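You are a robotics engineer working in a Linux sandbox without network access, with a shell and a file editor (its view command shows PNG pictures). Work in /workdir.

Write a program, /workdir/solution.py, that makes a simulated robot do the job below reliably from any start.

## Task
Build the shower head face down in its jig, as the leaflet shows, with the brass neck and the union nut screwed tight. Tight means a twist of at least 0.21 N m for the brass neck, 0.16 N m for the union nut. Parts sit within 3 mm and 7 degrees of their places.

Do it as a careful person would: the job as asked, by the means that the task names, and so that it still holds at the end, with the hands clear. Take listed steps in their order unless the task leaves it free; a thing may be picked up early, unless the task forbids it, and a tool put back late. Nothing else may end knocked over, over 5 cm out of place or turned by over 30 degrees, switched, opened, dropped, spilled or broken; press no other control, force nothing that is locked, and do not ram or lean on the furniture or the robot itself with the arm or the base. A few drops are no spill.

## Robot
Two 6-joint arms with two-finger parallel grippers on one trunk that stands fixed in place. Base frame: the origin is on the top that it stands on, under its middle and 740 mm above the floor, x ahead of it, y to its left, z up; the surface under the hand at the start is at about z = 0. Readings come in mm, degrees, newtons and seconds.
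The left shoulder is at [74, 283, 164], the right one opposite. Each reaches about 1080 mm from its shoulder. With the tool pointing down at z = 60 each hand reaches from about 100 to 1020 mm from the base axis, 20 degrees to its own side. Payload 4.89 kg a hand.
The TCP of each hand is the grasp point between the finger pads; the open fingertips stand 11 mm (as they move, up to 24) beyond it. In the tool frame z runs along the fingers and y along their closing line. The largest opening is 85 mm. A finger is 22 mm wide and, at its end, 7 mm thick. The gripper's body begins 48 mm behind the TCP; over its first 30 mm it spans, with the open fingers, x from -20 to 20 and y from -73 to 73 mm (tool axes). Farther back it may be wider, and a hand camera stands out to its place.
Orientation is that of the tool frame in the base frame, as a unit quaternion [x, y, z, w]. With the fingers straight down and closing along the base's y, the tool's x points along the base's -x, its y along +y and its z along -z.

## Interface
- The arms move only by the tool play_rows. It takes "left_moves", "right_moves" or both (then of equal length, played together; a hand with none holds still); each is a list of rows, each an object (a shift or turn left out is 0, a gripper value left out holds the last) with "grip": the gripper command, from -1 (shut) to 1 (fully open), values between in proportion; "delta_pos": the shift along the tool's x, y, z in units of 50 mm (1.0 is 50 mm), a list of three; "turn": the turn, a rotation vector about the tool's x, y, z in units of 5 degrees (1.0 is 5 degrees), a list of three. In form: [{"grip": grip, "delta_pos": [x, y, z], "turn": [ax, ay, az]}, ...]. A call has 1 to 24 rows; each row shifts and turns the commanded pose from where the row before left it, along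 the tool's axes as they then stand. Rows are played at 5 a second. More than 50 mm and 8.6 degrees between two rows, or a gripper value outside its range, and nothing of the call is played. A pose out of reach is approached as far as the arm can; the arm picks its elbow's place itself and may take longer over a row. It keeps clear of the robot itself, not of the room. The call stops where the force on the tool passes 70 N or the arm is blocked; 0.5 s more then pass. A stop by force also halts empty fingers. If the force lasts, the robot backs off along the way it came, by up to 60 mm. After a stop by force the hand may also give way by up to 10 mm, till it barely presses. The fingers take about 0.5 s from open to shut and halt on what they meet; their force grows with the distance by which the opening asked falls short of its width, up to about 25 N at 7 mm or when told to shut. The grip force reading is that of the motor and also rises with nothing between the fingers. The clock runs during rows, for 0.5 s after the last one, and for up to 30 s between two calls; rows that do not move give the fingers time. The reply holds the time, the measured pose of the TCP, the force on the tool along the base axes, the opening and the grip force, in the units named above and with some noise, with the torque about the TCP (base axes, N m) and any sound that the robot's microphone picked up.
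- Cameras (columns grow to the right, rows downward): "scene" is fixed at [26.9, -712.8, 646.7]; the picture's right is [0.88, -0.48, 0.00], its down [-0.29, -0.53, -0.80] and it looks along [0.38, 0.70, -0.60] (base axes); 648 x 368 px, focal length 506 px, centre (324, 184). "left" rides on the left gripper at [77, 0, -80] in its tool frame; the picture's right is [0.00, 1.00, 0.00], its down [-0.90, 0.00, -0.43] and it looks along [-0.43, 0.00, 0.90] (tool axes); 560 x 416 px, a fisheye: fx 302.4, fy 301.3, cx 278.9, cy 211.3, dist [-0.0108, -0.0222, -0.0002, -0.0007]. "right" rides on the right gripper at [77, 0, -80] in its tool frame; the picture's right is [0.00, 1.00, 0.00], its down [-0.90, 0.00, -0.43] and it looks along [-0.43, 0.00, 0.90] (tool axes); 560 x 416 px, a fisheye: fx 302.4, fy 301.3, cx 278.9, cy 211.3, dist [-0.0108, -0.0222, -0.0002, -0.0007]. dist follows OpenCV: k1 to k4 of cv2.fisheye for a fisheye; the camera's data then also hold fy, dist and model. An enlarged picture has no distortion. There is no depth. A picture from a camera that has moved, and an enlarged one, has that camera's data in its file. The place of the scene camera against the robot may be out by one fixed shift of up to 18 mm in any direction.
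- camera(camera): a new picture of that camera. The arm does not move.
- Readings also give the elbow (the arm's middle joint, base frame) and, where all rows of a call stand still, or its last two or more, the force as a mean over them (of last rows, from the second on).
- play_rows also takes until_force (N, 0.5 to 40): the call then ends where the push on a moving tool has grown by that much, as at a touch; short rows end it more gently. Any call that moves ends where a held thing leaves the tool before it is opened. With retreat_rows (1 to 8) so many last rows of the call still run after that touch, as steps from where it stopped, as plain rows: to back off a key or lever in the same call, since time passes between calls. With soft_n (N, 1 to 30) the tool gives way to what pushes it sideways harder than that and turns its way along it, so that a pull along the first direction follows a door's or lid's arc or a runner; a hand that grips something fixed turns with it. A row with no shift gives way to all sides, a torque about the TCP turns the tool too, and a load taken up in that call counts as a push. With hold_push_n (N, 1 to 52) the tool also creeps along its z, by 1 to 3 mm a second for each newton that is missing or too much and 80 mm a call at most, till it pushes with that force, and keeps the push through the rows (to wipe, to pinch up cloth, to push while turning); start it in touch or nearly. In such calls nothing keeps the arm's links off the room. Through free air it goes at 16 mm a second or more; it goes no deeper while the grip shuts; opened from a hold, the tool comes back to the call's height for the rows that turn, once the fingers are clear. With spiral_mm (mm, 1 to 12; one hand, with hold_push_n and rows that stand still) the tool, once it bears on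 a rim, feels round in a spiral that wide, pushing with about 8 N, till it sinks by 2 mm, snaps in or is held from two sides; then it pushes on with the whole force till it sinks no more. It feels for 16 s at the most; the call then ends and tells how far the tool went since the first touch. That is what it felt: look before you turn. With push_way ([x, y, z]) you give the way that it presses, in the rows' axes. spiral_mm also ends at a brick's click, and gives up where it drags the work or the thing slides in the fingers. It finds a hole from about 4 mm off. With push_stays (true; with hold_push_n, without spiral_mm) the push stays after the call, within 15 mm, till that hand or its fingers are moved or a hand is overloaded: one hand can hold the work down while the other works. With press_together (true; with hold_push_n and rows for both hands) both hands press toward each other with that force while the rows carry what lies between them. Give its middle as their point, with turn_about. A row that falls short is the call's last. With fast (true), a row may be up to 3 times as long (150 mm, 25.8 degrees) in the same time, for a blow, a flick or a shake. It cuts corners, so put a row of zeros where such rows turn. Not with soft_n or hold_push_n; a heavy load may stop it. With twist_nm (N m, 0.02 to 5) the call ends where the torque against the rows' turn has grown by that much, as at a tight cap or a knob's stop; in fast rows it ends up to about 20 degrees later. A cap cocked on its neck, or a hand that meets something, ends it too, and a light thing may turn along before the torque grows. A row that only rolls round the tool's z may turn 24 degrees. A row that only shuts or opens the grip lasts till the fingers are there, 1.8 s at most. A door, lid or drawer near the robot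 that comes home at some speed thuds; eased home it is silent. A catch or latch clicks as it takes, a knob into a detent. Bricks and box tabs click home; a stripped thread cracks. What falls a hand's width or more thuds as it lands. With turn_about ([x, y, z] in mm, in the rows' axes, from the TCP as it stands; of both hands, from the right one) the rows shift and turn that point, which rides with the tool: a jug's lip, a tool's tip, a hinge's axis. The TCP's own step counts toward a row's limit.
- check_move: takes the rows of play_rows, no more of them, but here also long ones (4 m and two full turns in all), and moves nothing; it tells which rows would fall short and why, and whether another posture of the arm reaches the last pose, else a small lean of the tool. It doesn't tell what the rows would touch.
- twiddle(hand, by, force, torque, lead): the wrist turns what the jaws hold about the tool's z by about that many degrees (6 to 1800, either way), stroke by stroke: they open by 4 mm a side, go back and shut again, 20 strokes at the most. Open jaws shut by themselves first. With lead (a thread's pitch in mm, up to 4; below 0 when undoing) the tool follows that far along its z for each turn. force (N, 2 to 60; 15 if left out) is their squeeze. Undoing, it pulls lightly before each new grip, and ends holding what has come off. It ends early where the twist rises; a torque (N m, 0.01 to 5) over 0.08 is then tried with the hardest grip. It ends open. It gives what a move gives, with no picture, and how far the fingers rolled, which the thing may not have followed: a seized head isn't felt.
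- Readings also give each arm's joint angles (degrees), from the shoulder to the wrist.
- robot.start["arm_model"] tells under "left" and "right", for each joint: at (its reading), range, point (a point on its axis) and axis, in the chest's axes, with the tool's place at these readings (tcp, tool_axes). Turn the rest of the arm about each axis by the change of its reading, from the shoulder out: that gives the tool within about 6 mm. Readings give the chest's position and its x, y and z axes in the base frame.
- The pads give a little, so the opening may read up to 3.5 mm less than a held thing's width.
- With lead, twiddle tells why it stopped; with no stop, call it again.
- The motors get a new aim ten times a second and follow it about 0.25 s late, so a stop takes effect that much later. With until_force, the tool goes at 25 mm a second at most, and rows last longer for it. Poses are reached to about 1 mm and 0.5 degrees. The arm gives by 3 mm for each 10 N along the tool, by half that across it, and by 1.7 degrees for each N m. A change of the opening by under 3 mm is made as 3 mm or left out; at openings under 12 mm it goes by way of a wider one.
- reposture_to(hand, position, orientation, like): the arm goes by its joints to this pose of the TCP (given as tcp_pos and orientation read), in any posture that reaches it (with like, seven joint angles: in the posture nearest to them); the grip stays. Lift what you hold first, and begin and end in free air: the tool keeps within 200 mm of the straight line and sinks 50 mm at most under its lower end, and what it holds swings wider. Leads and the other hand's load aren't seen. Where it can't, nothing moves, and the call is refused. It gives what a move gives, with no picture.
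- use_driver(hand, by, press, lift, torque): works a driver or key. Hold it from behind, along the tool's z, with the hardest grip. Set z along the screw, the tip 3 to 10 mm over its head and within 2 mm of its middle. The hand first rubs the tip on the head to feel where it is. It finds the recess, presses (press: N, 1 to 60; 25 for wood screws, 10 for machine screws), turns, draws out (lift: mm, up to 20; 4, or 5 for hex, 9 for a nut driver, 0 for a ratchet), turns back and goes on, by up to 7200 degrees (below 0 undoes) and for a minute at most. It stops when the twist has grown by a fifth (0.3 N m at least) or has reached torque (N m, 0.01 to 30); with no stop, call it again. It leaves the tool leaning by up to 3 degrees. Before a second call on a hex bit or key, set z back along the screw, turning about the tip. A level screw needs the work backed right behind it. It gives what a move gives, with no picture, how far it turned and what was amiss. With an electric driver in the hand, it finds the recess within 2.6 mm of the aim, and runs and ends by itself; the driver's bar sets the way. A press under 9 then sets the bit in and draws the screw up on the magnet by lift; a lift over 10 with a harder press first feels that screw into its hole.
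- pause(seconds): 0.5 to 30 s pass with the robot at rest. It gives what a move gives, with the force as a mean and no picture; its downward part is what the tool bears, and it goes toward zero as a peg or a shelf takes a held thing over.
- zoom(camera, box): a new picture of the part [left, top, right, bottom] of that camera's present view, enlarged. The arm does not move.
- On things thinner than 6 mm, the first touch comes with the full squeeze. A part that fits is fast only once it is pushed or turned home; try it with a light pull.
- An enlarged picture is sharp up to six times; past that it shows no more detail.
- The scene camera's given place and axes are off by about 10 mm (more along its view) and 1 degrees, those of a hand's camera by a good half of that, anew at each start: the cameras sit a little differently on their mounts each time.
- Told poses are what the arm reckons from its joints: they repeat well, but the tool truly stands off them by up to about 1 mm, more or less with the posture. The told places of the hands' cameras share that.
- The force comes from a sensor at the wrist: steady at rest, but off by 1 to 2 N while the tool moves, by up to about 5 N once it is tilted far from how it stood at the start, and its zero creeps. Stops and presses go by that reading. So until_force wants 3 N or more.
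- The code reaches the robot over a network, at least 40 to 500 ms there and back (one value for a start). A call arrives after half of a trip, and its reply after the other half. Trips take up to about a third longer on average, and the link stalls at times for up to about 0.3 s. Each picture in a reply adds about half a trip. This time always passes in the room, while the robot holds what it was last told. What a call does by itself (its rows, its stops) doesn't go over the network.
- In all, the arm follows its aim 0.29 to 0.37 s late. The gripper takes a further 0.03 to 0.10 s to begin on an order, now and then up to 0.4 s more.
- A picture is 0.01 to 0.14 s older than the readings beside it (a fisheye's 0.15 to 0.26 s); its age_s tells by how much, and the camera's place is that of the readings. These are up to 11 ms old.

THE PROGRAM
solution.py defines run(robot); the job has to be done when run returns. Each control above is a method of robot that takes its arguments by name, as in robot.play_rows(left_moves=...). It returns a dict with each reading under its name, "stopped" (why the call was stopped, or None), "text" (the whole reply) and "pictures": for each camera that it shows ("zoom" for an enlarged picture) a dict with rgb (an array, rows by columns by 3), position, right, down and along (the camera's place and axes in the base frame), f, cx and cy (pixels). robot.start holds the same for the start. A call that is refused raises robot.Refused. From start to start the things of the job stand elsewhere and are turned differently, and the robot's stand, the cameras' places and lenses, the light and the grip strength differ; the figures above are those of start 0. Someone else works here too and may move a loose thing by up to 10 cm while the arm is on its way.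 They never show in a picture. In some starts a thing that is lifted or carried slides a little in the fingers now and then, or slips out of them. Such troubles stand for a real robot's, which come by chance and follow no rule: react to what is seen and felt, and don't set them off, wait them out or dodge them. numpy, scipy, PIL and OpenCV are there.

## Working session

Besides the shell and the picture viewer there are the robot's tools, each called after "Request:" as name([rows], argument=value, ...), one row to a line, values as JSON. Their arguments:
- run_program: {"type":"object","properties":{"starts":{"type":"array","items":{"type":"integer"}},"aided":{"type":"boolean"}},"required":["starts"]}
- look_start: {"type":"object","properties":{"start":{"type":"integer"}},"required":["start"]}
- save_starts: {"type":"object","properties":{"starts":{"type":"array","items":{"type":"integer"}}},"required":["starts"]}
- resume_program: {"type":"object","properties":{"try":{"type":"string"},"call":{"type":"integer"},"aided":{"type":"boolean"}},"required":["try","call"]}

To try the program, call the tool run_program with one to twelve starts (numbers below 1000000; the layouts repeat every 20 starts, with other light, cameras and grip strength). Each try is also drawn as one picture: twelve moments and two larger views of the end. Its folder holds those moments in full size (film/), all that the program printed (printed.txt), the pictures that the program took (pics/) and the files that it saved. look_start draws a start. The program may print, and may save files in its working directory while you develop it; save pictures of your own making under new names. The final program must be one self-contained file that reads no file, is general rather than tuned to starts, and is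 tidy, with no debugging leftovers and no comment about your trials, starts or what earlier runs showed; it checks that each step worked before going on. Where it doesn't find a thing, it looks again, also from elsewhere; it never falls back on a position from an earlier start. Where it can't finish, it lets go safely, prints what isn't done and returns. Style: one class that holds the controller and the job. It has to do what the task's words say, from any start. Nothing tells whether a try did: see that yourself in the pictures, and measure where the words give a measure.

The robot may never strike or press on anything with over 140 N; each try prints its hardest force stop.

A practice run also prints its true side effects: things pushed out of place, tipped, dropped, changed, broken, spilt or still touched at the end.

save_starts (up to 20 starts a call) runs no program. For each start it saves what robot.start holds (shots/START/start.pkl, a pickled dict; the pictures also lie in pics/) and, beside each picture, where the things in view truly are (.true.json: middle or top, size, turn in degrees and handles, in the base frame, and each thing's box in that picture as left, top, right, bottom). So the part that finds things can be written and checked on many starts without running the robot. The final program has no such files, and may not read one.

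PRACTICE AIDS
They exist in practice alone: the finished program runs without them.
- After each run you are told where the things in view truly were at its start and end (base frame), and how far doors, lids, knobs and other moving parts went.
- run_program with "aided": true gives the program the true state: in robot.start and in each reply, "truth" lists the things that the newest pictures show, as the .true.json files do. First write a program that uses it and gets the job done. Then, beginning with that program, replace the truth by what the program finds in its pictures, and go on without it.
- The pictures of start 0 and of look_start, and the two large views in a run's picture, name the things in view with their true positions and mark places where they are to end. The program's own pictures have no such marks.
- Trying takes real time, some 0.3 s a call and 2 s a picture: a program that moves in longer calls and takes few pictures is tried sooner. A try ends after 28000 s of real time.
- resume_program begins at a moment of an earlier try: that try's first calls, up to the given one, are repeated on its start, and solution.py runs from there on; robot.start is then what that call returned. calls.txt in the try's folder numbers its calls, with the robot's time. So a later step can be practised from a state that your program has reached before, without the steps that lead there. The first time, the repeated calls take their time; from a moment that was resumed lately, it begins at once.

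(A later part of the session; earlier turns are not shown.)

```bash
cd /workdir; sed -n 420,850p dev/sol.py
```

```text
        if norm(goal[:3, 3] - self.tool()[:3, 3]) > 30:
            self.travel_to_best([(0, goal)])

    def use(self, hand):
        if hand != self.hand:
            self.park()
            self.hand = hand

    # ---------------------------------------------------------------- fitting models to pictures

    def view_of(self, picture):
        axes = np.column_stack([picture[key] for key in ("right", "down", "along")])
        told = frame(picture["position"], Rotation.from_matrix(axes).as_rotvec(degrees=True))
        return dict(rgb=picture["rgb"].astype(np.float32), told=told, pose=told @ self.mounts[self.hand],
                    focal=np.array([picture["f"], picture.get("fy", picture["f"])]), dist=picture.get("dist"),
                    centre=np.array([picture["cx"], picture["cy"]]), tool=self.tool(), width=self.reading("width"))

    def picture(self):
        self.lenses[self.hand] = self.view_of(self.call("camera", camera=self.hand)["pictures"][self.hand])
        return self.lenses[self.hand]

    @staticmethod
    def pixel_size(view, point):
        return norm(point - view["pose"][:3, 3]) / view["focal"][0]

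    def zoom(self, points):
        """An enlarged view that holds these points."""
        lens = self.lenses[self.hand]
        now = dict(lens, pose=self.tool() @ inv(lens["tool"]) @ lens["told"] @ self.mounts[self.hand])
        pixels, size = project(now, np.asarray(points)), np.array(lens["rgb"].shape[1::-1])
        half = np.clip(np.ptp(pixels, axis=0).max() / 2 + 4, 36, size.min() / 2)
        middle = np.clip((pixels.min(0) + pixels.max(0)) / 2, half, size - half)
        box = [int(edge) for edge in (*middle - half, *middle + half)]
        return self.view_of(self.call("zoom", camera=self.hand, box=box)["pictures"]["zoom"])

    def zoom_on(self, *things, margin=8):
        """An enlarged view of these (name, pose)."""
        points = np.vstack([apply(pose, self.hull_of(name)) for name, pose in things])
        return self.zoom((points[:, None] + np.r_[np.eye(3), -np.eye(3)] * margin).reshape(-1, 3))

    def inside(self, name, points):
        """Which points (in the thing's own frame) lie within its material."""
        shape, hit = SHAPES[name], np.zeros(points.shape[:-1], bool)
        for kind in {"round", "square"} & set(shape):
            if (name, kind) not in self.sections:
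                section = np.zeros((420, 800), np.uint8)
                cv2.fillPoly(section, [np.int32(np.array(shape[kind])[:, :2] * 10 + (0.5, 5.5))], 1)
                self.sections[name, kind] = cv2.erode(section, np.ones((3, 3), np.uint8)) > 0
            x, y, z = np.moveaxis(points, -1, 0)
            span = np.hypot(x, y) if kind == "round" else np.maximum(np.abs(x), np.abs(y) - shape.get("longer", 0))
            hit |= self.sections[name, kind][np.clip(z * 10 + 5.5, 0, 419).astype(int),
                                             np.clip(span * 10 + 0.5, 0, 799).astype(int)]
        return hit

    @staticmethod
    def behind_hand(view, points):
        """Which points the gripper hides from its own camera."""
        to_tool = inv(view["tool"])
        eye, points = apply(to_tool, view["pose"][:3, 3]), apply(to_tool, points)
        hidden = np.zeros(points.shape[:-1], bool)
        for x in (20, 11.5, 6, 0, -6, -11.5, -20):
            share = (eye[0] - x) / np.maximum(eye[0] - points[..., 0], 1e-6)
            y, z = (eye[k] + share * (points[..., k] - eye[k]) for k in (1, 2))
            back, out = tip_reach(view["width"]) - z, np.abs(y) - view["width"] / 2
            finger = (abs(x) < 12) & (back > -1) & (out > -0.7) & (out < 9 + 0.4 * back)
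            linkage = (back > 33) & (out > min(0, 10 - view["width"] / 2) * (back - 33) / 30) & (np.abs(y) < 77)
            hidden |= (share < 1) & (finger | linkage | (z < -44))
        return hidden

    def outline(self, name, pose, view, others):
        """Points and tangents (in the thing's own frame) along those of its edges that this view shows."""
        shape, eye, pieces = SHAPES[name], apply(inv(pose), view["pose"][:3, 3]), []

        def ring(middle, radius, count):
            angles = np.arange(count) * 360 / count
            pieces.append(np.c_[middle + radius * spoke(angles), spoke(angles + 90)])

        def line(start, end, count):
            way, shares = np.subtract(end, start), np.linspace(0.04, 0.96, count)
            pieces.append(np.c_[start + np.outer(shares, way), np.tile(way / norm(way), (count, 1))])

        profile, fallen = shape.get("round", []), "square" not in shape and tilt_of(pose) > FALLEN
        for (radius0, z0, _), (radius, z, shows) in zip(profile, profile[1:]):
            if shows == 1 or (shows and fallen):
                ring((0, 0, z), radius, 48)
            if z > z0 + 1.5 if fallen else shows == 1 and radius0 == radius and z > z0 + 4:
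                grazing = (radius0 + (radius - radius0) * (eye[2] - z0) / (z - z0)) / np.hypot(*eye[:2])
                for side in (-1, 1) if abs(grazing) < 1 else ():
                    out = spoke(direction(eye) + side * np.degrees(np.arccos(grazing)))
                    line(radius0 * out + (0, 0, z0), radius * out + (0, 0, z), int(z - z0) + 1 if fallen else 8)
        for half, z, shows in shape.get("square", []):
            corners = np.array([(1, 1), (-1, 1), (-1, -1), (1, -1), (1, 1)]) * (half, half + shape.get("longer", 0))
            for start, end in zip(corners, corners[1:]) if shows else ():
                line((*start, z), (*end, z), 30)
        for x, y in np.mgrid[-40:41:10, -40:41:10].reshape(2, -1).T if "dots" in shape else ():
            if np.hypot(x, y) > 17:
                ring((x, y, shape["dots"][0]), shape["dots"][1], 4)
        points, tangents = np.hsplit(np.vstack(pieces), 2)

        towards = (eye - points) / norm(eye - points, axis=1, keepdims=True)
        rays = points[:, None] + towards[:, None] * np.r_[0.3:3:0.3, 3:70:0.8, 70:130:2][:, None]
        hidden = self.inside(name, rays).any(1) | self.behind_hand(view, apply(pose, points))
        for other, place in others:
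            hidden |= self.inside(other, apply(inv(place) @ pose, rays)).any(1)
        pixels = project(view, apply(pose, points))
        hidden |= ((pixels < 4) | (pixels > np.array(view["rgb"].shape[1::-1]) - 5)).any(1)
        return points[~hidden], tangents[~hidden]

    @staticmethod
    def normals(view, pose, points, tangents):
        pixels = project(view, apply(pose, points))
        along = project(view, apply(pose, points + 0.05 * tangents)) - pixels
        along /= np.maximum(norm(along, axis=-1, keepdims=True), 1e-9)
        return pixels, np.stack([along[..., 1], -along[..., 0]], -1)

    def agreement(self, name, poses, view, blur, others):
        """For each of these poses, how well the picture's edges run along the thing's outline (-1 to 1)."""
        if blur not in view:
            smooth = np.log(cv2.GaussianBlur(view["rgb"], (0, 0), blur) + 20)
            gx, gy = (cv2.Sobel(smooth, -1, *axis) * blur / 8 for axis in ((1, 0), (0, 1)))
            energy = (gx * gx + gy * gy).sum(-1) + 0.03 ** 2
            view[blur] = np.dstack([(gx * gx - gy * gy).sum(-1) / energy, 2 * (gx * gy).sum(-1) / energy])
        points, tangents = self.outline(name, poses[len(poses) // 2], view, others)
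        scores = np.zeros(len(poses))
        for first in range(0, len(poses) if len(points) > 20 else 0, 500):
            pixels, normal = self.normals(view, poses[first:first + 500], points, tangents)
            field, (nx, ny) = sample(view[blur], pixels), np.moveaxis(normal, -1, 0)
            scores[first:first + 500] = (field[..., 0] * (nx * nx - ny * ny) + field[..., 1] * 2 * nx * ny).mean(1)
        return scores

    @staticmethod
    def find_edges(view, pixels, normal, reach):
        """For each pixel, the offset along its normal to the likeliest edge, and a weight for that edge."""
        if "smooth" not in view:
            view["smooth"] = cv2.GaussianBlur(view["rgb"], (0, 0), 0.8)
        steps = np.arange(-reach - 1.5, reach + 1.6, 0.5)
        across = pixels[:, None] + normal[:, None] * steps[:, None]
        along = (normal[:, ::-1] * (1, -1))[:, None]
        profile = sum(sample(view["smooth"], across + along * shift) for shift in (-1.5, 0, 1.5)) / 3
        slope = norm(profile[:, 4:] - profile[:, :-4], axis=-1)
        peak = (slope[:, 1:-1] >= slope[:, :-2]) & (slope[:, 1:-1] > slope[:, 2:])
        contrast = slope[:, 1:-1] / (profile[:, 3:-3].mean(-1) + 25)
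        strength = contrast ** 2 / (contrast ** 2 + 0.08 ** 2) * peak
        best = (strength * contrast ** 0.25 * np.exp(-(steps[3:-3] / reach) ** 2)).argmax(1)
        rows = np.arange(len(best))
        before, at, after = (slope[rows, best + k] for k in range(3))
        shift = np.clip(0.5 * (before - after) / np.minimum(before - 2 * at + after, -1e-6), -0.5, 0.5)
        return steps[3:-3][best] + 0.5 * shift, strength[rows, best]

    def refine(self, name, views, axes, offset, step, spread, reaches, others):
        """Pulls the pose axes @ step @ offset onto the views' edges; gives the step and the share of outline found."""
        outlines = [(view, *self.outline(name, axes @ as_pose(step) @ offset, view, others)) for view in views]
        outlines = [outline for outline in outlines if len(outline[1]) > 20]
        if not outlines:
            return step, 0.0
        for reach in reaches:
            poses, found = axes @ as_pose(step + np.r_[np.zeros((1, 6)), np.eye(6) * 0.01]) @ offset, []
            for view, points, tangents in outlines:
                pixels, normal = self.normals(view, poses[0], points, tangents)
                slopes = ((project(view, apply(poses[1:], points)) - pixels) * normal).sum(-1).T / 0.01
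                found.append((slopes, *self.find_edges(view, pixels, normal, reach)))
            slopes, gaps, strength = (np.concatenate(column) for column in zip(*found))
            change = np.zeros(6)
            for scale in (reach, reach / 2, reach / 4):
                weight = strength / (1 + ((gaps - slopes @ change) / scale) ** 2) ** 2 / (0.5 * reach) ** 2
                change = np.linalg.solve(slopes.T * weight @ slopes + np.diag(spread ** -2.0),
                                         slopes.T * weight @ gaps - step / spread ** 2)
            step = step + change
        return step, float(np.mean(strength * np.exp(-(gaps - slopes @ change) ** 2 / 1.5)))

    def locate(self, name, views, expected, spans, spread, others=(), axes=None):
        """Finds a thing's pose and the quality of that fit.  `spans` are searched round the expected pose and `spread`
        is how far it is likely to be off, both along and about `axes` (level ones at its middle, unless given)."""
        size, height = extent(name)
        if axes is None:
            axes = frame(apply(expected, (0, 0, height / 2)), (0, 0, heading_of(expected)))
        offset, spans, spread = inv(axes) @ expected, np.array(spans, float), np.array(spread, float)
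        unit, blur = np.r_[1, 1, 1.3, np.full(3, 57 / size)] * self.pixel_size(views[0], axes[:3, 3]), 2.0
        while np.prod(2 * np.ceil(spans / (1.5 * blur * unit)) + 1) > 5000:
            blur += 1
        counts = 2 * np.int32(np.ceil(spans / (1.5 * blur * unit))) + 1
        ticks = [np.linspace(-span, span, count) for span, count in zip(spans, counts)]
        steps = np.stack(np.meshgrid(*ticks, indexing="ij"), -1).reshape(-1, 6)
        scores = sum(self.agreement(name, axes @ as_pose(steps) @ offset, view, blur, others) for view in views)
        reaches, fits = [reach for reach in (2 * blur, 1.4 * blur, blur) if reach > 4] + [4, 3, 2, 2], []
        while len(fits) < 5 and scores.max() > -np.inf:
            start = steps[scores.argmax()]
            fits.append(self.refine(name, views, axes, offset, start, spread, reaches, others))
            scores[(np.abs(steps - start) < 2.2 * blur * unit).all(1)] = -np.inf
        step, _ = max(fits, key=lambda fit: fit[1])
        step, quality = self.refine(name, views, axes, offset, step, spread, (3, 2, 2), others)
        return axes @ as_pose(step) @ offset, quality

    def ways_to_lie(self, name, middle):
        """Gives stacks of poses in which a part may have come to rest near a point; a square lies as low as it can."""
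        square, (size, height) = name in SQUARE_PARTS, extent(name)
        ticks = np.arange(-56, 57, 4) if square else np.arange(-18, 19, 2)
        places = np.stack(np.meshgrid(ticks, ticks, 0), -1).reshape(-1, 3) + middle * (1, 1, 0)
        ground = ndimage.minimum_filter(self.surface(PLAN), 3)
        outside = np.mgrid[-5:6, -5:6, 0:1].reshape(3, -1).T * size / 5 if square else self.hull_of(name)
        tilts = [tilt * spoke(way) for tilt in ((0, 4, 8, 12, 17, 23, 30, 37) if square else range(0, 181, 15))
                 for way in np.linspace(0, 360, int((60 if square else 30) * np.sin(np.radians(tilt))) + 2)[1:]]

        def cells(shifts):
            return np.int32(np.round(shifts[:, :2] / CELL)) @ (ground.shape[1], 1)

        def rest(points):
            under = ground.take(cells(places - PLAN[0, 0])[:, None] + cells(points), mode="clip")
            return (under - points[:, 2]).max(1)

        for turn in range(0, 90, 5) if square else [0]:
            attitudes = frame(turn=tilts) @ frame((0, 0, -height / 2), (0, 0, turn))
            heights = np.array([rest(points) for points in apply(attitudes, outside)])
            for picked in [heights.argmin(0)] if square else range(len(tilts)):
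                yield frame(places + np.outer(heights[picked, np.arange(len(places))], (0, 0, 1))) @ attitudes[picked]

    def locate_anyhow(self, name, views, middle, others):
        """Finds a part that lies in any attitude near a point; gives its pose and the quality of that fit."""
        square, centre = name in SQUARE_PARTS, frame((0, 0, extent(name)[1] / 2))
        pixel, pitch = self.pixel_size(views[0], middle), 4 if square else 2
        nudges = frame(np.mgrid[-2:3, -2:3, -1:2].reshape(3, -1).T * (0.4, 0.4, 0.5) * pitch)

        def best_of(stacks, step, hiding, each, kept):
            tried = []
            for poses in stacks:
                scores = sum(self.agreement(name, poses, view, 0.65 * step / pixel, hiding) for view in views)
                tried += [(scores[k], poses[k]) for k in np.argsort(-scores)[:each]]
            return [pose for _, pose in sorted(tried, key=lambda trial: -trial[0])[:kept]]

        def fitted(pose):
            step, spread = np.zeros(6), np.array([4, 4, 4, 8, 8, 5 if square else 0.01])
            for reaches in ((pitch / pixel, 0.65 * pitch / pixel, 4), (4, 3, 2, 2)):
                step, quality = self.refine(name, views, pose @ centre, inv(centre), step, spread, reaches, others)
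            return pose @ centre @ as_pose(step) @ inv(centre), quality

        rough = best_of(self.ways_to_lie(name, middle), pitch, (), 6 if square else 1, 160)
        fits = [fitted(pose) for pose in best_of([nudges @ pose for pose in rough], 0.4 * pitch, others, 1, 30)]
        fits.sort(key=lambda fit: -fit[1])
        fits += [fitted(pose @ centre @ frame(turn=(180, 0, 0)) @ inv(centre)) for pose, _ in fits[:3] if not square]
        return max(fits, key=lambda fit: fit[1])

    # ---------------------------------------------------------------- finding things

    def from_above(self, view, solids):
        """The view drawn onto the plan of the table, and where it shows the table's level past these solids."""
        pixels, eye = project(view, PLAN), view["pose"][:3, 3]
        seen = ((pixels > 2) & (pixels < np.array(view["rgb"].shape[1::-1]) - 3)).all(-1)
        seen &= (norm(pixels - view["centre"], axis=-1) < 0.96 * view["focal"][0])
        seen = np.uint8(seen & ~ndimage.maximum_filter(self.behind_hand(view, PLAN), 25))
        circle = spoke(np.arange(11, 360, 22.5))
        for pose, half, radius in solids:
            section = np.sign(circle) * half + circle * (radius + 6)
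            corners = np.vstack([apply(pose, section + (0, 0, z)) for z in np.linspace(-half[2], half[2], 9)])
            corners = corners[corners[:, 2] < eye[2] - 25]
            if len(corners):
                shadow = eye[:2] + (corners - eye)[:, :2] * (eye[2] - PLAN[0, 0, 2]) / (eye[2] - corners[:, 2:])
                cv2.fillConvexPoly(seen, cv2.convexHull(np.int32((shadow - PLAN[0, 0, :2])[:, ::-1] / CELL)), 0)
        return sample(cv2.GaussianBlur(view["rgb"], (0, 0), 0.8), pixels), seen > 0

    def arm_links(self):
        links = []
        for hand, base in self.bases.items():
            inward = spoke(self.bearing(hand, *self.posture(hand, self.tool(hand))[:2]) - 90 * SIDES[hand])
            hub = np.r_[base, self.readings["chest position"][2]]
            links += [rod(hub, hub + 205 * inward, 66),
                      rod(hub + ARM_OFFSET * inward, self.readings[f"{hand}_elbow"] + ARM_OFFSET * inward, 60)]
        return links

    @staticmethod
    def redness(colours):
        """The table is red, and nothing large on it is."""
        return (colours[..., 0] - colours[..., 1]) / (colours.sum(-1) + 30)

    @staticmethod
    def match(patch, half, headings, open_behind=False):
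        """How well a rectangle of this half size matches the patches at each place of the plan, and its heading."""
        x, y = (np.indices((2 * int(norm(half) / CELL) + 21,) * 2) - int(norm(half) / CELL) - 10) * CELL
        scores = []
        for heading in np.radians(headings):
            along, across = x * np.cos(heading) + y * np.sin(heading), y * np.cos(heading) - x * np.sin(heading)
            out = np.maximum(np.abs(along) - half[0], np.abs(across) - half[1])
            border = (out > 0) & (out < 12) & ((along < half[0]) | (not open_behind))
            kernel = (out <= 0) / (out <= 0).sum() - border / border.sum()
            scores.append(cv2.filter2D(np.float32(patch), -1, kernel, borderType=cv2.BORDER_CONSTANT))
        return np.max(scores, 0), np.asarray(headings)[np.argmax(scores, 0)]

    @staticmethod
    def peaks(score, least, apart):
        cells = np.argwhere((score == ndimage.maximum_filter(score, int(2 * apart / CELL))) & (score > least))
        return sorted(map(tuple, cells), key=lambda cell: -score[cell])

    def go_to_survey_view(self, x, y, lean):
        return self.travel(hand_pose((x, SIDES[self.hand] * y, SURVEY_HEIGHT), 0, lean))

    def find_furniture(self):
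        """Finds the jig, the leaflet and the table's edges, beyond which walls may stand."""
        for self.hand in SIDES:
            self.move(raised(self.tool(), max(SURVEY_HEIGHT - self.tool()[2, 3], 0)))
        for self.hand in SIDES:
            self.park()
        reddest = np.full(PLAN.shape[:2], -np.inf)
        for views in (SURVEY_VIEWS[:2], SURVEY_VIEWS[2:]):
            for hand in SIDES:
                self.use(hand)
                for view in views:
                    if self.go_to_survey_view(*view):
                        colours, seen = self.from_above(self.picture(), self.body + self.arm_links())
                        reddest = np.where(seen, np.maximum(reddest, self.redness(colours)), reddest)
            table = reddest > 0.5 * np.percentile(reddest[reddest > -1], 75)
            patch, found = ~table & (reddest > -1), []
            for score, heading in (self.match(patch, self.solids_of("jig", frame())[0][1][:2], range(-90, 90, 5)),
                                   self.match(patch, LEAFLET_FOOT, np.arange(-30, 31, 1.5), open_behind=True)):
                cell = np.unravel_index(score.argmax(), score.shape)
                found.append((score[cell], frame((*PLAN[cell][:2], 0), (0, 0, heading[cell]))))
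            if min(found[0][0], found[1][0]) > 0.62:
                break
        else:
            raise InterruptedError("the jig and the leaflet weren't found")
        self.jig, leaflet = found[0][1], found[1][1]
        board = prism(leaflet @ frame((-23, 0, 0), (0, 36, 0)) @ frame((60, 0, 0)), 0, 335, (60, 216))
        labels, _ = ndimage.label(ndimage.minimum_filter(table, 11))
        top = PLAN[labels == np.bincount(labels[labels > 0]).argmax()]
        walls = ((top[:, 0].max() + 1010, 0, 0), (0, top[:, 1].min() - 1010, 0), (0, top[:, 1].max() + 1010, 0))
        self.furniture = self.body + [board] + [prism(frame(wall), 0, 280, (1000, 1000)) for wall in walls]

    def jig_fits(self):
        """Views of the jig from all round, and its pose in each.  Being nearly square, it is tried both ways round."""
        views, pairs = [], []
        bearing = self.bearing(self.hand, *self.posture(self.hand, hand_pose(self.jig[:3, 3]))[:2])
        for heading, height in ((-100, 110), (-35, 110), (30, 110), (95, 110), (0, 180), (60, 180), (-60, 180)):
            with suppress(InterruptedError):
                self.go_above(self.jig[:3, 3], height, bearing + heading + np.array([0, -15, 15]))
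                view = self.zoom_on(("jig", self.jig), margin=24)
                pair = [self.locate("jig", [view], self.jig @ frame(turn=(0, 0, turn)), (16, 16, 20, 0, 0, 0),
                                    (20, 20, 20, 2, 2, 5)) for turn in (0, 90)]
                if max(quality for _, quality in pair) > 0.7:
                    views.append(view)
                    pairs.append(pair)
            if len(views) == 4:
                return views, [pose for pose, _ in max(zip(*pairs), key=lambda fits: sum(fit[1] for fit in fits))]
        raise InterruptedError("the jig wasn't seen well enough")

    def calibrate(self):
        """Finds how the working hand's camera truly sits, and where the jig is."""
        views, fits = self.jig_fits()
        jig = frame(self.jig[:3, 3], (0, 0, heading_of(fits[0])))
        (half, height), longer = extent("jig"), SHAPES["jig"]["longer"]
        corners = np.array([(x * half, y * (half + longer), height) for x in (-1, 1) for y in (-1, 1)])

        def gaps(mount, shift):
            return np.ravel([(project(dict(view, pose=view["told"] @ mount), apply(jig @ shift, corners))
                              - project(view, apply(fit, corners))) * self.pixel_size(view, fit[:3, 3])
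                             for view, fit in zip(views, fits)])

        def misfit(unknown):
            likely = (6, 6, 10, 0.7, 0.7, 0.7, 50, 50, 0.7, 0.15, 0.15, 20)
            return np.r_[gaps(*as_pose(unknown.reshape(2, 6))) / 0.5, unknown / likely]

        mount, shift = as_pose(least_squares(misfit, np.zeros(12), loss="soft_l1").x.reshape(2, 6))
        if np.median(np.abs(gaps(mount, shift))) > 0.8:
            raise InterruptedError("the views of the jig don't agree")
        self.mounts[self.hand] = mount
        self.jig = jig @ frame(shift[:3, 3] * (1, 1, 0), (0, 0, heading_of(shift)))

    def note(self, name, pose, quality=1.0):
        self.loose[name], self.fit_quality[name], self.last_seen[name] = pose, quality, pose[:3, 3]

    def identify(self, names, spot, span):
        """Zooms in on a pose of the plan, and notes the part that fits best there."""
        size = max(extent(name)[0] for name in names) * (1.42 if names[0] in SQUARE_PARTS else 1) + span
        view = self.zoom(apply(spot, np.mgrid[-1:2:2, -1:2:2, 0:2].reshape(3, -1).T * (size, size, 35)))
        fits = []
        for name in names:
            square, height = name in SQUARE_PARTS, 0 if name in SQUARE_PARTS else extent(name)[1] * 0.6 - PLAN[0, 0, 2]
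            eye = view["pose"][:3, 3]
            expected = frame((*(eye[:2] - spot[:2, 3]) * height / eye[2], 0)) @ spot
            pose, quality = self.locate(name, [view], expected, (span, span, 0, 0, 0, 6 * square),
                                        (30, 30, 1, 0.3, 0.3, 10 if square else 0.01))
            fits.append((quality, name, pose))
        quality, name, pose = max(fits, key=lambda fit: fit[0])
        if quality > (self.fit_quality[name] if name in self.loose else GOOD_FIT):
            self.note(name, raised(pose, -pose[2, 3]), quality)

    def spots(self, view, square):
        """Poses on the table at which a view shows a square or a small thing that isn't accounted for."""
        colours, seen = self.from_above(view, self.obstacles(self.doubtful()) + self.arm_links())
        if not seen.any():
            return []
        table = seen & (self.redness(colours) > 0.5 * np.percentile(self.redness(colours)[seen], 75))
        if square:
            score, heading = self.match(seen & ~table, (48, 48), np.arange(0, 90, 7.5))
            return [frame((*PLAN[cell][:2], 0), (0, 0, heading[cell])) for cell in self.peaks(score, 0.35, 60)[:4]]
        _, nearest = ndimage.distance_transform_edt(~ndimage.minimum_filter(table, 7), return_indices=True)
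        ground = cv2.medianBlur(np.uint8(colours[tuple(nearest)]), 31)
        odd = np.clip(norm(np.log((colours + 20) / (ground + 20.0)), axis=-1) / 0.3 - 0.4, 0, 1)
        ring = np.abs(np.hypot(*np.mgrid[-22:23, -22:23]) * CELL - 36) < 8
        bare = cv2.filter2D(np.float32(table * (1 - odd)), -1, ring / ring.sum(), borderType=cv2.BORDER_CONSTANT)
        score = cv2.GaussianBlur(odd * seen, (0, 0), 3.5) * bare * (PLAN[..., 0] > -45)
        return [frame((*PLAN[cell][:2], 0)) for cell in self.peaks(score, 0.18, 20)[:7]]

    def doubtful(self):
        return [name for name in self.loose if self.fit_quality[name] < SURE_FIT]

    def unbuilt(self, square):
        return [name for name in PARTS if name not in self.built and (name in SQUARE_PARTS) == square]

    def survey_views(self):
        """Gives views of the table from high up, one after another."""
        for hand in sorted(SIDES, key=lambda hand: hand != self.hand):
            for view in SURVEY_VIEWS:
                self.use(hand)
                if self.go_to_survey_view(*view):
                    yield self.picture()

    def survey(self):
        """Finds the parts that stand on the table."""
        for view in self.survey_views():
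            for square in (True, False):
                for spot in self.spots(view, square):
                    if set(self.unbuilt(square)) - set(self.loose) or self.doubtful():
                        self.identify(self.unbuilt(square), spot, 10)
            if len(self.loose) == len(PARTS) and not self.doubtful():
                return

    def surface(self, points):
        """The height of the jig, the parts or the table under these points."""
        heights = np.zeros(points.shape[:-1])
        for solid in self.obstacles()[len(self.furniture):]:
            level = solid[0][2, 3]
            over = distance(points * (1, 1, 0) + (0, 0, level), [solid]) < 0
            heights = np.maximum(heights, over * (level + solid[1][2]))
```

```bash
cd /workdir; sed -n 850,1280p dev/sol.py
```

```text
            heights = np.maximum(heights, over * (level + solid[1][2]))
        return heights

    def changes_at_jig(self, square):
        """The points on and beside the jig that look different from when the last part went on."""
        hand, views = self.jig_views[len(self.built)]
        self.use(hand)
        self.grip(85)
        points = apply(self.jig, np.moveaxis(np.mgrid[-140:141:CELL, -140:141:CELL, 0:1], 0, -1)[:, :, 0])
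        beside = distance(points, self.solids_of("jig", self.jig))
        points[..., 2] = self.surface(points) + 8
        found = []
        for view in views:
            self.travel_to_best([(0, view["tool"])])
            before, after = (sample(cv2.GaussianBlur(each["rgb"], (0, 0), 1), project(each, points))
                             for each in (view, self.picture()))
            change = np.log((after + 20) / (before + 20))
            change = np.clip(norm(change - np.median(change, axis=(0, 1)), axis=-1) / 0.3 - 0.4, 0, 1)
            covered = (beside < (70 if square else 25)) & (self.redness(after) < self.redness(before))
            score = cv2.GaussianBlur(change * ((beside < 0) | covered), (0, 0), 14 if square else 4)
            found += [(score[cell], points[cell]) for cell in self.peaks(score, 0.2, 25)]
        return [point for _, point in sorted(found, key=lambda change: -change[0])[:4]]

    def views_round(self, place):
        """Gives views of the table round a place, one after another."""
        for heading in (0, 90, -90):
            self.use_nearer_hand(place)
            with suppress(InterruptedError):
                self.go_above(place * (1, 1, 0), 220, heading + np.array([0, -25, 25]))
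                yield self.picture()

    def sightings(self, name):
        """Gives points at which a lost part may lie: first round where it was last, then all over the table."""
        square, place = name in SQUARE_PARTS, self.last_seen.get(name)
        if place is not None and square:
            yield place * (1, 1, 0) + (0, 0, 15)
        if place is not None and norm(place[:2] - self.jig[:2, 3]) < 170:
            yield from self.changes_at_jig(square)
        for view in chain(self.views_round(place) if place is not None else (), self.survey_views()):
            for spot in self.spots(view, square)[:3]:
                yield spot[:3, 3] + (0, 0, 8)

    def examine(self, name, point, rivals=()):
        """Looks closely at a point from two sides, and notes the part or the rival that lies there in any attitude."""
        away, span, enough = (160, 125, 0.6) if name in SQUARE_PARTS else (130, 80, 0.45)
        views, fits = [], {}
        self.grip(85)
        for turns in (range(0, 360, 30), (-90, -60, 60, 90)):
            with suppress(InterruptedError):
                self.go_above(point, away, heading_of(self.tool()) + np.array(turns))
                views.append(self.zoom(point + np.r_[np.eye(3), -np.eye(3)] * span))
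        others = [("jig", self.jig), *self.built.items()] if norm(point[:2] - self.jig[:2, 3]) < 200 else []
        for kind in dict.fromkeys([name, *rivals]) if views else ():
            fits[kind] = self.locate_anyhow(kind, views, point, others)
            if fits[kind][1] > enough + 0.15:
                break
        best = max(fits, key=lambda kind: fits[kind][1] + 0.08 * (kind == name), default=None)
        if best and fits[best][1] > enough + 0.1 * (best != name):
            self.note(best, self.settled(best, fits[best][0]), fits[best][1])

    def settled(self, name, pose):
        """A fitted pose, made upright and put on the table where it is within the fit's error of that."""
        size, height = extent(name)
        if tilt_of(pose) < 60 / size:
            pose = frame(apply(pose, (0, 0, height / 2)) - (0, 0, height / 2), (0, 0, heading_of(pose)))
        floor = apply(pose, self.hull_of(name))[:, 2].min()
        return raised(pose, -floor) if floor < 3 else pose

    def search(self, name):
        """Finds a part that isn't where it was."""
        if name in self.last_seen and norm(self.last_seen[name][:2] - self.jig[:2, 3]) < 40:
            self.inspect(name)
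        for _ in range(2):
            tried, points = [], self.sightings(name)
            while name not in self.loose and (point := next(points, None)) is not None:
                if all(norm(point[:2] - other[:2]) > (35 if name in SQUARE_PARTS else 13) for other in tried):
                    tried.append(point)
                    self.use_nearer_hand(point)
                    self.examine(name, point, self.unbuilt(name in SQUARE_PARTS))
        if name not in self.loose:
            raise RuntimeError(f"the {PARTS[name]['label']} wasn't found")

    # ---------------------------------------------------------------- taking a part

    @staticmethod
    def lean_to_rest(held):
        """The lean of the hand at which a part that is held like this stands on the table, or else lies on it."""
        if abs(held[1, 2]) > 0.7:
            return 0.0
        lean = np.degrees(np.arctan2(held[0, 2], -held[2, 2]))
        return np.clip(lean if LEANS[0] - 14 < lean < LEANS[1] + 14 else lean - 90 * np.sign(lean), *LEANS)

    def standing_grasps(self, name, pose):
        """The ways to take a part that stands, as (cost, tool pose)."""
        part = PARTS[name]
        for turn in range(0, 360, 15):
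            for lean in range(-40, 41, 10):
                low = 1 if lean >= 0 else -1  # the side on which a leaning pad's corner stands lowest
                corner = hand_pose((low * max(11 - abs(lean) / 4, 4), 0, part["tip"]), 0, lean)
                tool = pose @ frame(turn=(0, 0, turn)) @ corner @ frame((low * 11, 0, -tip_reach(part["width"])))
                direct = lean == 0 and (name not in SQUARE_PARTS or turn % 90 == 0)
                yield 0 if direct else 70 + abs(lean) + 10 * (lean < 0), tool

    def fallen_grasps(self, name, pose, floor):
        """The ways to take a part that has fallen over, as (cost, tool pose); the cheapest let it be stood up."""
        reach, axis = tip_reach(PARTS[name]["width"]), pose[:3, 2]
        waist, middle = apply(pose, [(0, 0, PARTS[name]["waist"]), (0, 0, extent(name)[1] / 2)])
        along = direction(axis)
        ways = [(waist, along + turn, lean, 0) for turn in range(0, 360, 180 if axis[2] > -0.97 else 15)
                for lean in range(-40, 61, 10)]
        if abs(axis[2]) < 0.4:
            ways += [(middle, along + turn, lean, aside) for turn in (-90, 90) for lean in (0, 30)
                     for aside in (-7, 0, 7)]
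        for point, heading, lean, aside in ways:
            tool = hand_pose(point, heading, lean) @ frame((aside, 0, 6 - reach))
            tool = raised(tool, max(floor + 1.5 - apply(tool, [(-11, 0, reach), (11, 0, reach)])[:, 2].min(), 0))
            held = inv(tool) @ pose
            tilt = tilt_of(hand_pose((0, 0, 0), 0, self.lean_to_rest(held)) @ held)
            yield 2 * tilt if tilt < 15 else 200 + 4 * abs(tilt - 90) + 100 * (point is middle), tool

    def choose_grasp(self, name, pose):
        """Goes above the best grasp for a part, if any, and opens the fingers; gives that grasp in the part's frame."""
        hull, fallen = apply(pose, self.hull_of(name)), tilt_of(pose) > FALLEN
        floor, solids = hull[:, 2].min(), self.obstacles([name])
        if not fallen and self.offset_from_jig(pose)[0] < 10:
            solids = self.furniture
        solids = [solid for solid in solids if tilt_of(solid[0]) > 8 or solid[0][2, 3] + solid[1][2] > floor + 2]

        def way_in(tool, spare):
            width = np.ptp(hull @ tool[:3, 1]) if fallen else PARTS[name]["width"]
            return [raised(tool, z) for z in (0, 15, 30, 50)], min(width + spare, 85)

        options = []
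        for cost, tool in self.fallen_grasps(name, pose, floor) if fallen else self.standing_grasps(name, pose):
            poses, opening = way_in(tool, 9)
            options.append((cost + self.cost_of(poses, self.spheres(opening), solids), tool))
        self.grip(PARTS[name]["width"] + 22)
        if (tool := self.try_travel(options, hover=50)) is None:
            return None
        for spare in (44, 22, 15, 9) if fallen else (22, 15, 9):
            poses, opening = way_in(tool, spare)
            if self.clearances(poses, self.spheres(opening), solids).min() > spare / 4:
                break
        self.grip(opening)
        return inv(pose) @ tool

    def take(self, name):
        """Picks up a part; tells whether it is held so that it can go straight onto the jig."""
        part, pose, square = PARTS[name], self.loose[name], name in SQUARE_PARTS
        for hand in self.hands_by_nearness(pose[:3, 3]):
            self.use(hand)
            if (grasp := self.choose_grasp(name, pose)) is not None:
                break
        else:
            del self.loose[name]
            raise InterruptedError("neither hand can get at it")
        if fallen := tilt_of(pose) > FALLEN:
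            margin, spans, spread = 55, (14, 14, 0, 0, 0, 10), (20, 20, 0.5, 1, 1, 10)
        else:
            margin, spans, spread = 16, (11, 11, 0, 0, 0, 3 * square), (10, 10, 0.5, 0.2, 0.2, 5 if square else 0.01)
        pose, quality = self.locate(name, [self.zoom_on((name, pose), margin=margin)], pose, spans, spread)
        del self.loose[name]
        if quality < GOOD_FIT:
            raise InterruptedError("it isn't where it was seen")
        pose = self.settled(name, pose)
        self.move(raised(pose @ grasp, 30))
        if self.feel_to(pose @ grasp) > 3:
            raise InterruptedError("the fingers met something on their way down")
        self.grip(0)
        if abs(self.reading("width") - part["width"]) > (14 if fallen else 3) or self.reading("width") < 10:
            raise InterruptedError("the fingers didn't close on it")
        self.held = name, inv(self.tool()) @ pose
        self.rise(20)
        return not fallen and self.measure_hold() and self.is_ready()

    def measure_hold(self):
        """Finds the held part's pose in the fingers; tells whether it was seen."""
        name, held = self.held
        square = name in SQUARE_PARTS
        squashed = np.diag([1, self.reading("width") / 30 if name == "mat" else 1, 1, 1])
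        tool = self.tool()
        pose, quality = self.locate(name, [self.zoom_on((name, tool @ held))], tool @ squashed @ held,
                                    (3, 0 if square else 1.5, 4, 0, 4 * square, 4 * square),
                                    (10, 1, 10, 1, 8, 10 if square else 0.01),
                                    axes=tool @ frame((0, 0, tip_reach(self.reading("width")) - 8)))
        if quality > GOOD_FIT:
            found = inv(squashed) @ inv(tool) @ pose
            self.held = name, frame(found[:3, 3], Rotation.from_matrix(found[:3, :3]).as_rotvec(degrees=True))
        return quality > GOOD_FIT

    def is_ready(self):
        """Whether the held part can go onto the jig as it is held."""
        name, held = self.held
        part, pose = PARTS[name], hand_pose((0, 0, 0)) @ held
        tips = -tip_reach(part["width"]) - pose[2, 3]
        askew = name in SQUARE_PARTS and abs(wrap(heading_of(pose), 90)) > 12
        return tilt_of(pose) < 6 and abs(pose[0, 3]) < 5 and part["tip"] - 2 < tips < part["tip"] + 4 and not askew

    def set_down(self):
        """Puts the held part on a free spot, standing if the hand can lean far enough, or else right where it is."""
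        name, held = self.held
        lean = self.lean_to_rest(held)
        spheres, solids, here = self.spheres(self.reading("width") + 16), self.obstacles(), self.tool()[:3, 3]
        size, height = extent(name)
        spots = PLAN[100:330:12, ::12].reshape(-1, 3)
        spots = spots[spots[:, 1] * SIDES[self.hand] > 15]
        spots = spots[norm(spots[:, :2] - self.bases[self.hand], axis=1) > 310]
        room = distance(spots, solids) - size * (1.42 if name in SQUARE_PARTS else 1)
        costs = norm(spots - here, axis=1) / 10 + np.maximum(60 - room, 0)
        options = []
        for k in np.argsort(costs)[:20]:
            for heading in range(0, 360, 30):
                tool = hand_pose((0, 0, 0), heading, lean)
                middle = apply(tool @ held, (0, 0, height / 2))
                tool = frame((*(spots[k] - middle)[:2], -self.lowest(tool, spheres))) @ tool
                cost = costs[k] + self.cost_of([tool, raised(tool, 45)], spheres, solids)
                if tilt_of(tool @ held) > FALLEN:
                    next_grasp = hand_pose(spots[k], direction((tool @ held)[:3, 2]), LEANS[1]) @ frame((0, 0, -18))
                    cost += min(self.cost_of([next_grasp], spheres, solids), 200)
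                options.append((cost, tool))
        self.try_travel(options, hover=30)
        self.feel_to(raised(self.tool(), -4 - self.lowest(self.tool(), spheres)))
        self.let_go()
        self.examine(name, self.last_seen[name])

    # ---------------------------------------------------------------- building

    def offset_from_jig(self, pose):
        """How far a pose stands off the jig's axis, and its height, tilt and turn against the jig."""
        local = inv(self.jig) @ pose
        return norm(local[:2, 3]), local[2, 3], tilt_of(local), abs(wrap(heading_of(local), 90))

    def is_at(self, name, pose, height):
        off, z, tilt, turn = self.offset_from_jig(pose)
        return off < 2.5 and abs(z - height) < 2 and tilt < 6 and (name not in SQUARE_PARTS or turn < 2)

    def see_jig(self, view, others):
        jig, quality = self.locate("jig", [view], self.jig, (3, 3, 0, 0, 0, 0), (5, 5, 1.5, 0.3, 0.3, 1), others)
        if quality < GOOD_FIT:
            raise InterruptedError("the jig wasn't seen")
        return jig

    def look_at_jig(self, count, *things):
        """Gives enlarged views of the jig from two sides, and keeps whole ones as its look with `count` parts on."""
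        self.grip(85)
        wholes, views = [], []
        for turns in ((0, -30, 30), (90, -90, 60, -60)):
            self.go_above(self.jig[:3, 3], 150, heading_of(self.tool()) + np.array(turns))
            wholes.append(self.picture())
            view = self.zoom_on(("jig", self.jig), *things, margin=12)
            view["pose"] = self.jig @ inv(self.see_jig(view, things)) @ view["pose"]
            views.append(view)
        self.jig_views[count] = self.hand, wholes
        return views

    def inspect(self, name):
        """Looks for a part on top of those that come before it, and notes it if it is seen."""
        square, expected = name in SQUARE_PARTS, raised(self.jig, PARTS[name]["rest"])
        below = list(self.built.items())
        views = self.look_at_jig(len(below) + 1, *below, (name, expected))
        pose, quality = self.locate(name, views, expected, (2, 2, 7, 0, 0, 2 * square),
                                    (4, 4, 10, 4, 4, 5 if square else 0.01), below + [("jig", self.jig)] * bool(below))
        self.last_seen[name] = expected[:3, 3]
        if quality > SURE_FIT and pose[2, 3] > PARTS[name]["seat"] - 2:
            self.note(name, pose)

    def is_seated(self, name):
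        return name in self.loose and self.is_at(name, self.loose[name], PARTS[name]["seat"])

    def line_up(self, goal):
        """Brings the held part down to just above a pose, correcting on the way for the arm's friction."""
        for height, gain in ((8, 1), (5.5, 0.8), (4, 0.6), (3, 0.6), (2.5, 0.5), (2, 0.5), (2, 0.5), (2, 0.5)):
            pose = self.tool() @ self.held[1]
            step = as_step(inv(pose) @ raised(goal, height))
            if height < 3 and norm(step[:2]) < 0.35:
                break
            self.move(pose @ as_pose(step * (gain, gain, 1, gain, gain, gain)) @ inv(self.held[1]))

    def foot_height(self):
        return (self.tool() @ self.held[1])[2, 3]

    def press_down(self, height, feel_round):
        """Lowers and pushes the held part for as long as it sinks; tells whether its foot came down to this height."""
        for _ in range(6):
            before = self.foot_height()
            self.feel_to(raised(self.tool(), height - 1.5 - before))
            self.play([{}] * 5, hold_push_n=8)
            if self.foot_height() < height + 1.5:
                return True
            if self.foot_height() > before - 1:
                if not feel_round:
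                    break
                self.play([{}] * 5, hold_push_n=10, spiral_mm=2)
                feel_round = False
        return False

    def insert(self):
        """Carries the held part over the jig and presses it into its place."""
        name, held = self.held
        part, square = PARTS[name], name in SQUARE_PARTS
        spheres, options = self.spheres(part["width"] + 16), []
        for turn in range(0, 360, 90 if square else 30):
            tool = self.jig @ frame((0, 0, part["entry"] + 12), (0, 0, turn)) @ inv(held)
            swing = abs(self.posture(self.hand, tool)[2] - self.posture(self.hand, self.tool())[2])
            options.append((self.cost_of([tool, raised(tool, -45)], spheres, self.furniture) + swing / 30, tool))
        turn = round(heading_of(inv(self.jig) @ self.travel_to_best(options) @ held))
        for attempt in range(3):
            if not self.measure_hold() or not self.is_ready():
                raise InterruptedError("it has slid in the fingers")
            others = [*self.built.items(), (name, self.tool() @ self.held[1])]
            jig = self.see_jig(self.zoom_on(("jig", self.jig), margin=12), others)
            jig = frame(jig[:3, 3] * (1, 1, 0), (0, 0, heading_of(jig) + turn))
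            self.line_up(raised(jig, part["entry"]))
            if self.press_down(part["rest"], feel_round=attempt > 0):
                self.let_go()
                return self.inspect(name)
            self.rise(part["entry"] + 12 - self.foot_height())
        raise InterruptedError("it didn't go into its place")

    def screw(self, name):
        """Screws down a part that sits on its thread, and measures the twist that it bears."""
        part, pose = PARTS[name], self.loose.pop(name)
        self.grip(part["width"] + 16)
        height = pose[2, 3] + part["tip"] + tip_reach(part["width"])
        self.go_above(pose[:3, 3] * (1, 1, 0), height + 45, range(0, 360, 15), leans=[0])
        jig = self.see_jig(self.zoom_on(("jig", self.jig), margin=12), [*self.built.items(), (name, pose)])
        goal = hand_pose((*(jig @ inv(self.jig) @ pose)[:2, 3], height), heading_of(self.tool()))
        self.move(raised(goal, 25))
        if self.feel_to(goal) > 3:
            raise InterruptedError("the fingers met something on their way down")
        for _ in range(4):
            if self.call("twiddle", hand=self.hand, by=720, force=20, torque=part["twist"] + 0.06,
                         lead=THREAD_PITCH)["stopped"]:
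                break
        twist = self.measure_twist(part["twist"] + 0.04)
        self.rise(45)
        self.inspect(name)
        if not self.is_seated(name) or twist < part["twist"] + 0.01:
            raise InterruptedError("it isn't screwed tight")

    def measure_twist(self, enough):
        """Grips the screwed part and turns it on by small steps; gives the greatest twist that it bore."""
        width = self.reading("width")
        self.play([{}] * 3)
        idle, twist = self.reading("moment")[2], 0.0
        self.grip(0)
        for _ in range(20):
            self.play([{"turn": [0, 0, 0.4]}, {}, {}])
            twist = max(twist, self.reading("moment")[2] - idle)
            if twist > enough:
                break
        self.grip(width)
        return twist

    def check_top(self):
        """Makes sure that the part that went on last is still in its seat; if not, it counts as not built."""
        name, _ = self.built.popitem()
        try:
            self.inspect(name)
        finally:
            if self.is_seated(name):
                self.built[name] = self.loose.pop(name)

    def advance(self, name):
        """Does the next thing that brings a part toward its seat."""
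        part = PARTS[name]
        if name not in self.loose:
            self.search(name)
        pose = self.loose[name]
        if "twist" in part and self.is_at(name, pose, np.clip(pose[2, 3], part["seat"], part["rest"])):
            self.screw(name)
        elif self.shaken and self.offset_from_jig(pose)[0] > 85:
            if self.built:
                self.check_top()
            self.shaken = False
        elif not self.is_seated(name):
            return self.insert() if self.take(name) and not self.shaken else self.set_down()
        if self.is_seated(name):
            self.built[name] = self.loose.pop(name)

    def recover(self):
        """Ends with an empty, open hand above the work."""
        if self.held:
            self.set_down()
        self.grip(max(self.reading("width") + 16, 45))
        self.rise(max(140 - self.tool()[2, 3], 0))

    def prepare(self):
        self.find_furniture()
        for hand in sorted(SIDES, key=lambda hand: hand != self.hand):
            self.use(hand)
            self.calibrate()
        self.look_at_jig(0)
        self.survey()

    def build(self):
        troubles, tidy = 0, True
        for _ in range(MOST_STEPS):
            name = next((name for name in PARTS if name not in self.built), None)
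            if name is None:
                return
            try:
                if not tidy:
                    self.recover()
                tidy = True
                if not self.jig_views:
                    self.prepare()
                self.advance(name)
            except InterruptedError as trouble:
                print(f"At the {PARTS[name]['label']}: {trouble}.")
                troubles, tidy, self.shaken = troubles + 1, False, True
                if troubles > MOST_TROUBLES:
                    break
        raise RuntimeError("too many tries went wrong")

    def run(self):
        try:
            self.build()
            print("The shower head is built.")
        except Exception as reason:
            missing = ", ".join(part["label"] for name, part in PARTS.items() if name not in self.built)
            print(f"Stopped, as {reason}. Not in place: {missing}.")
        for step in (self.recover, self.park):
            try:
                step()
            except InterruptedError as trouble:
                print(f"While clearing the hand: {trouble}.")


def run(robot):
    ShowerHeadBuilder(robot).run()
```

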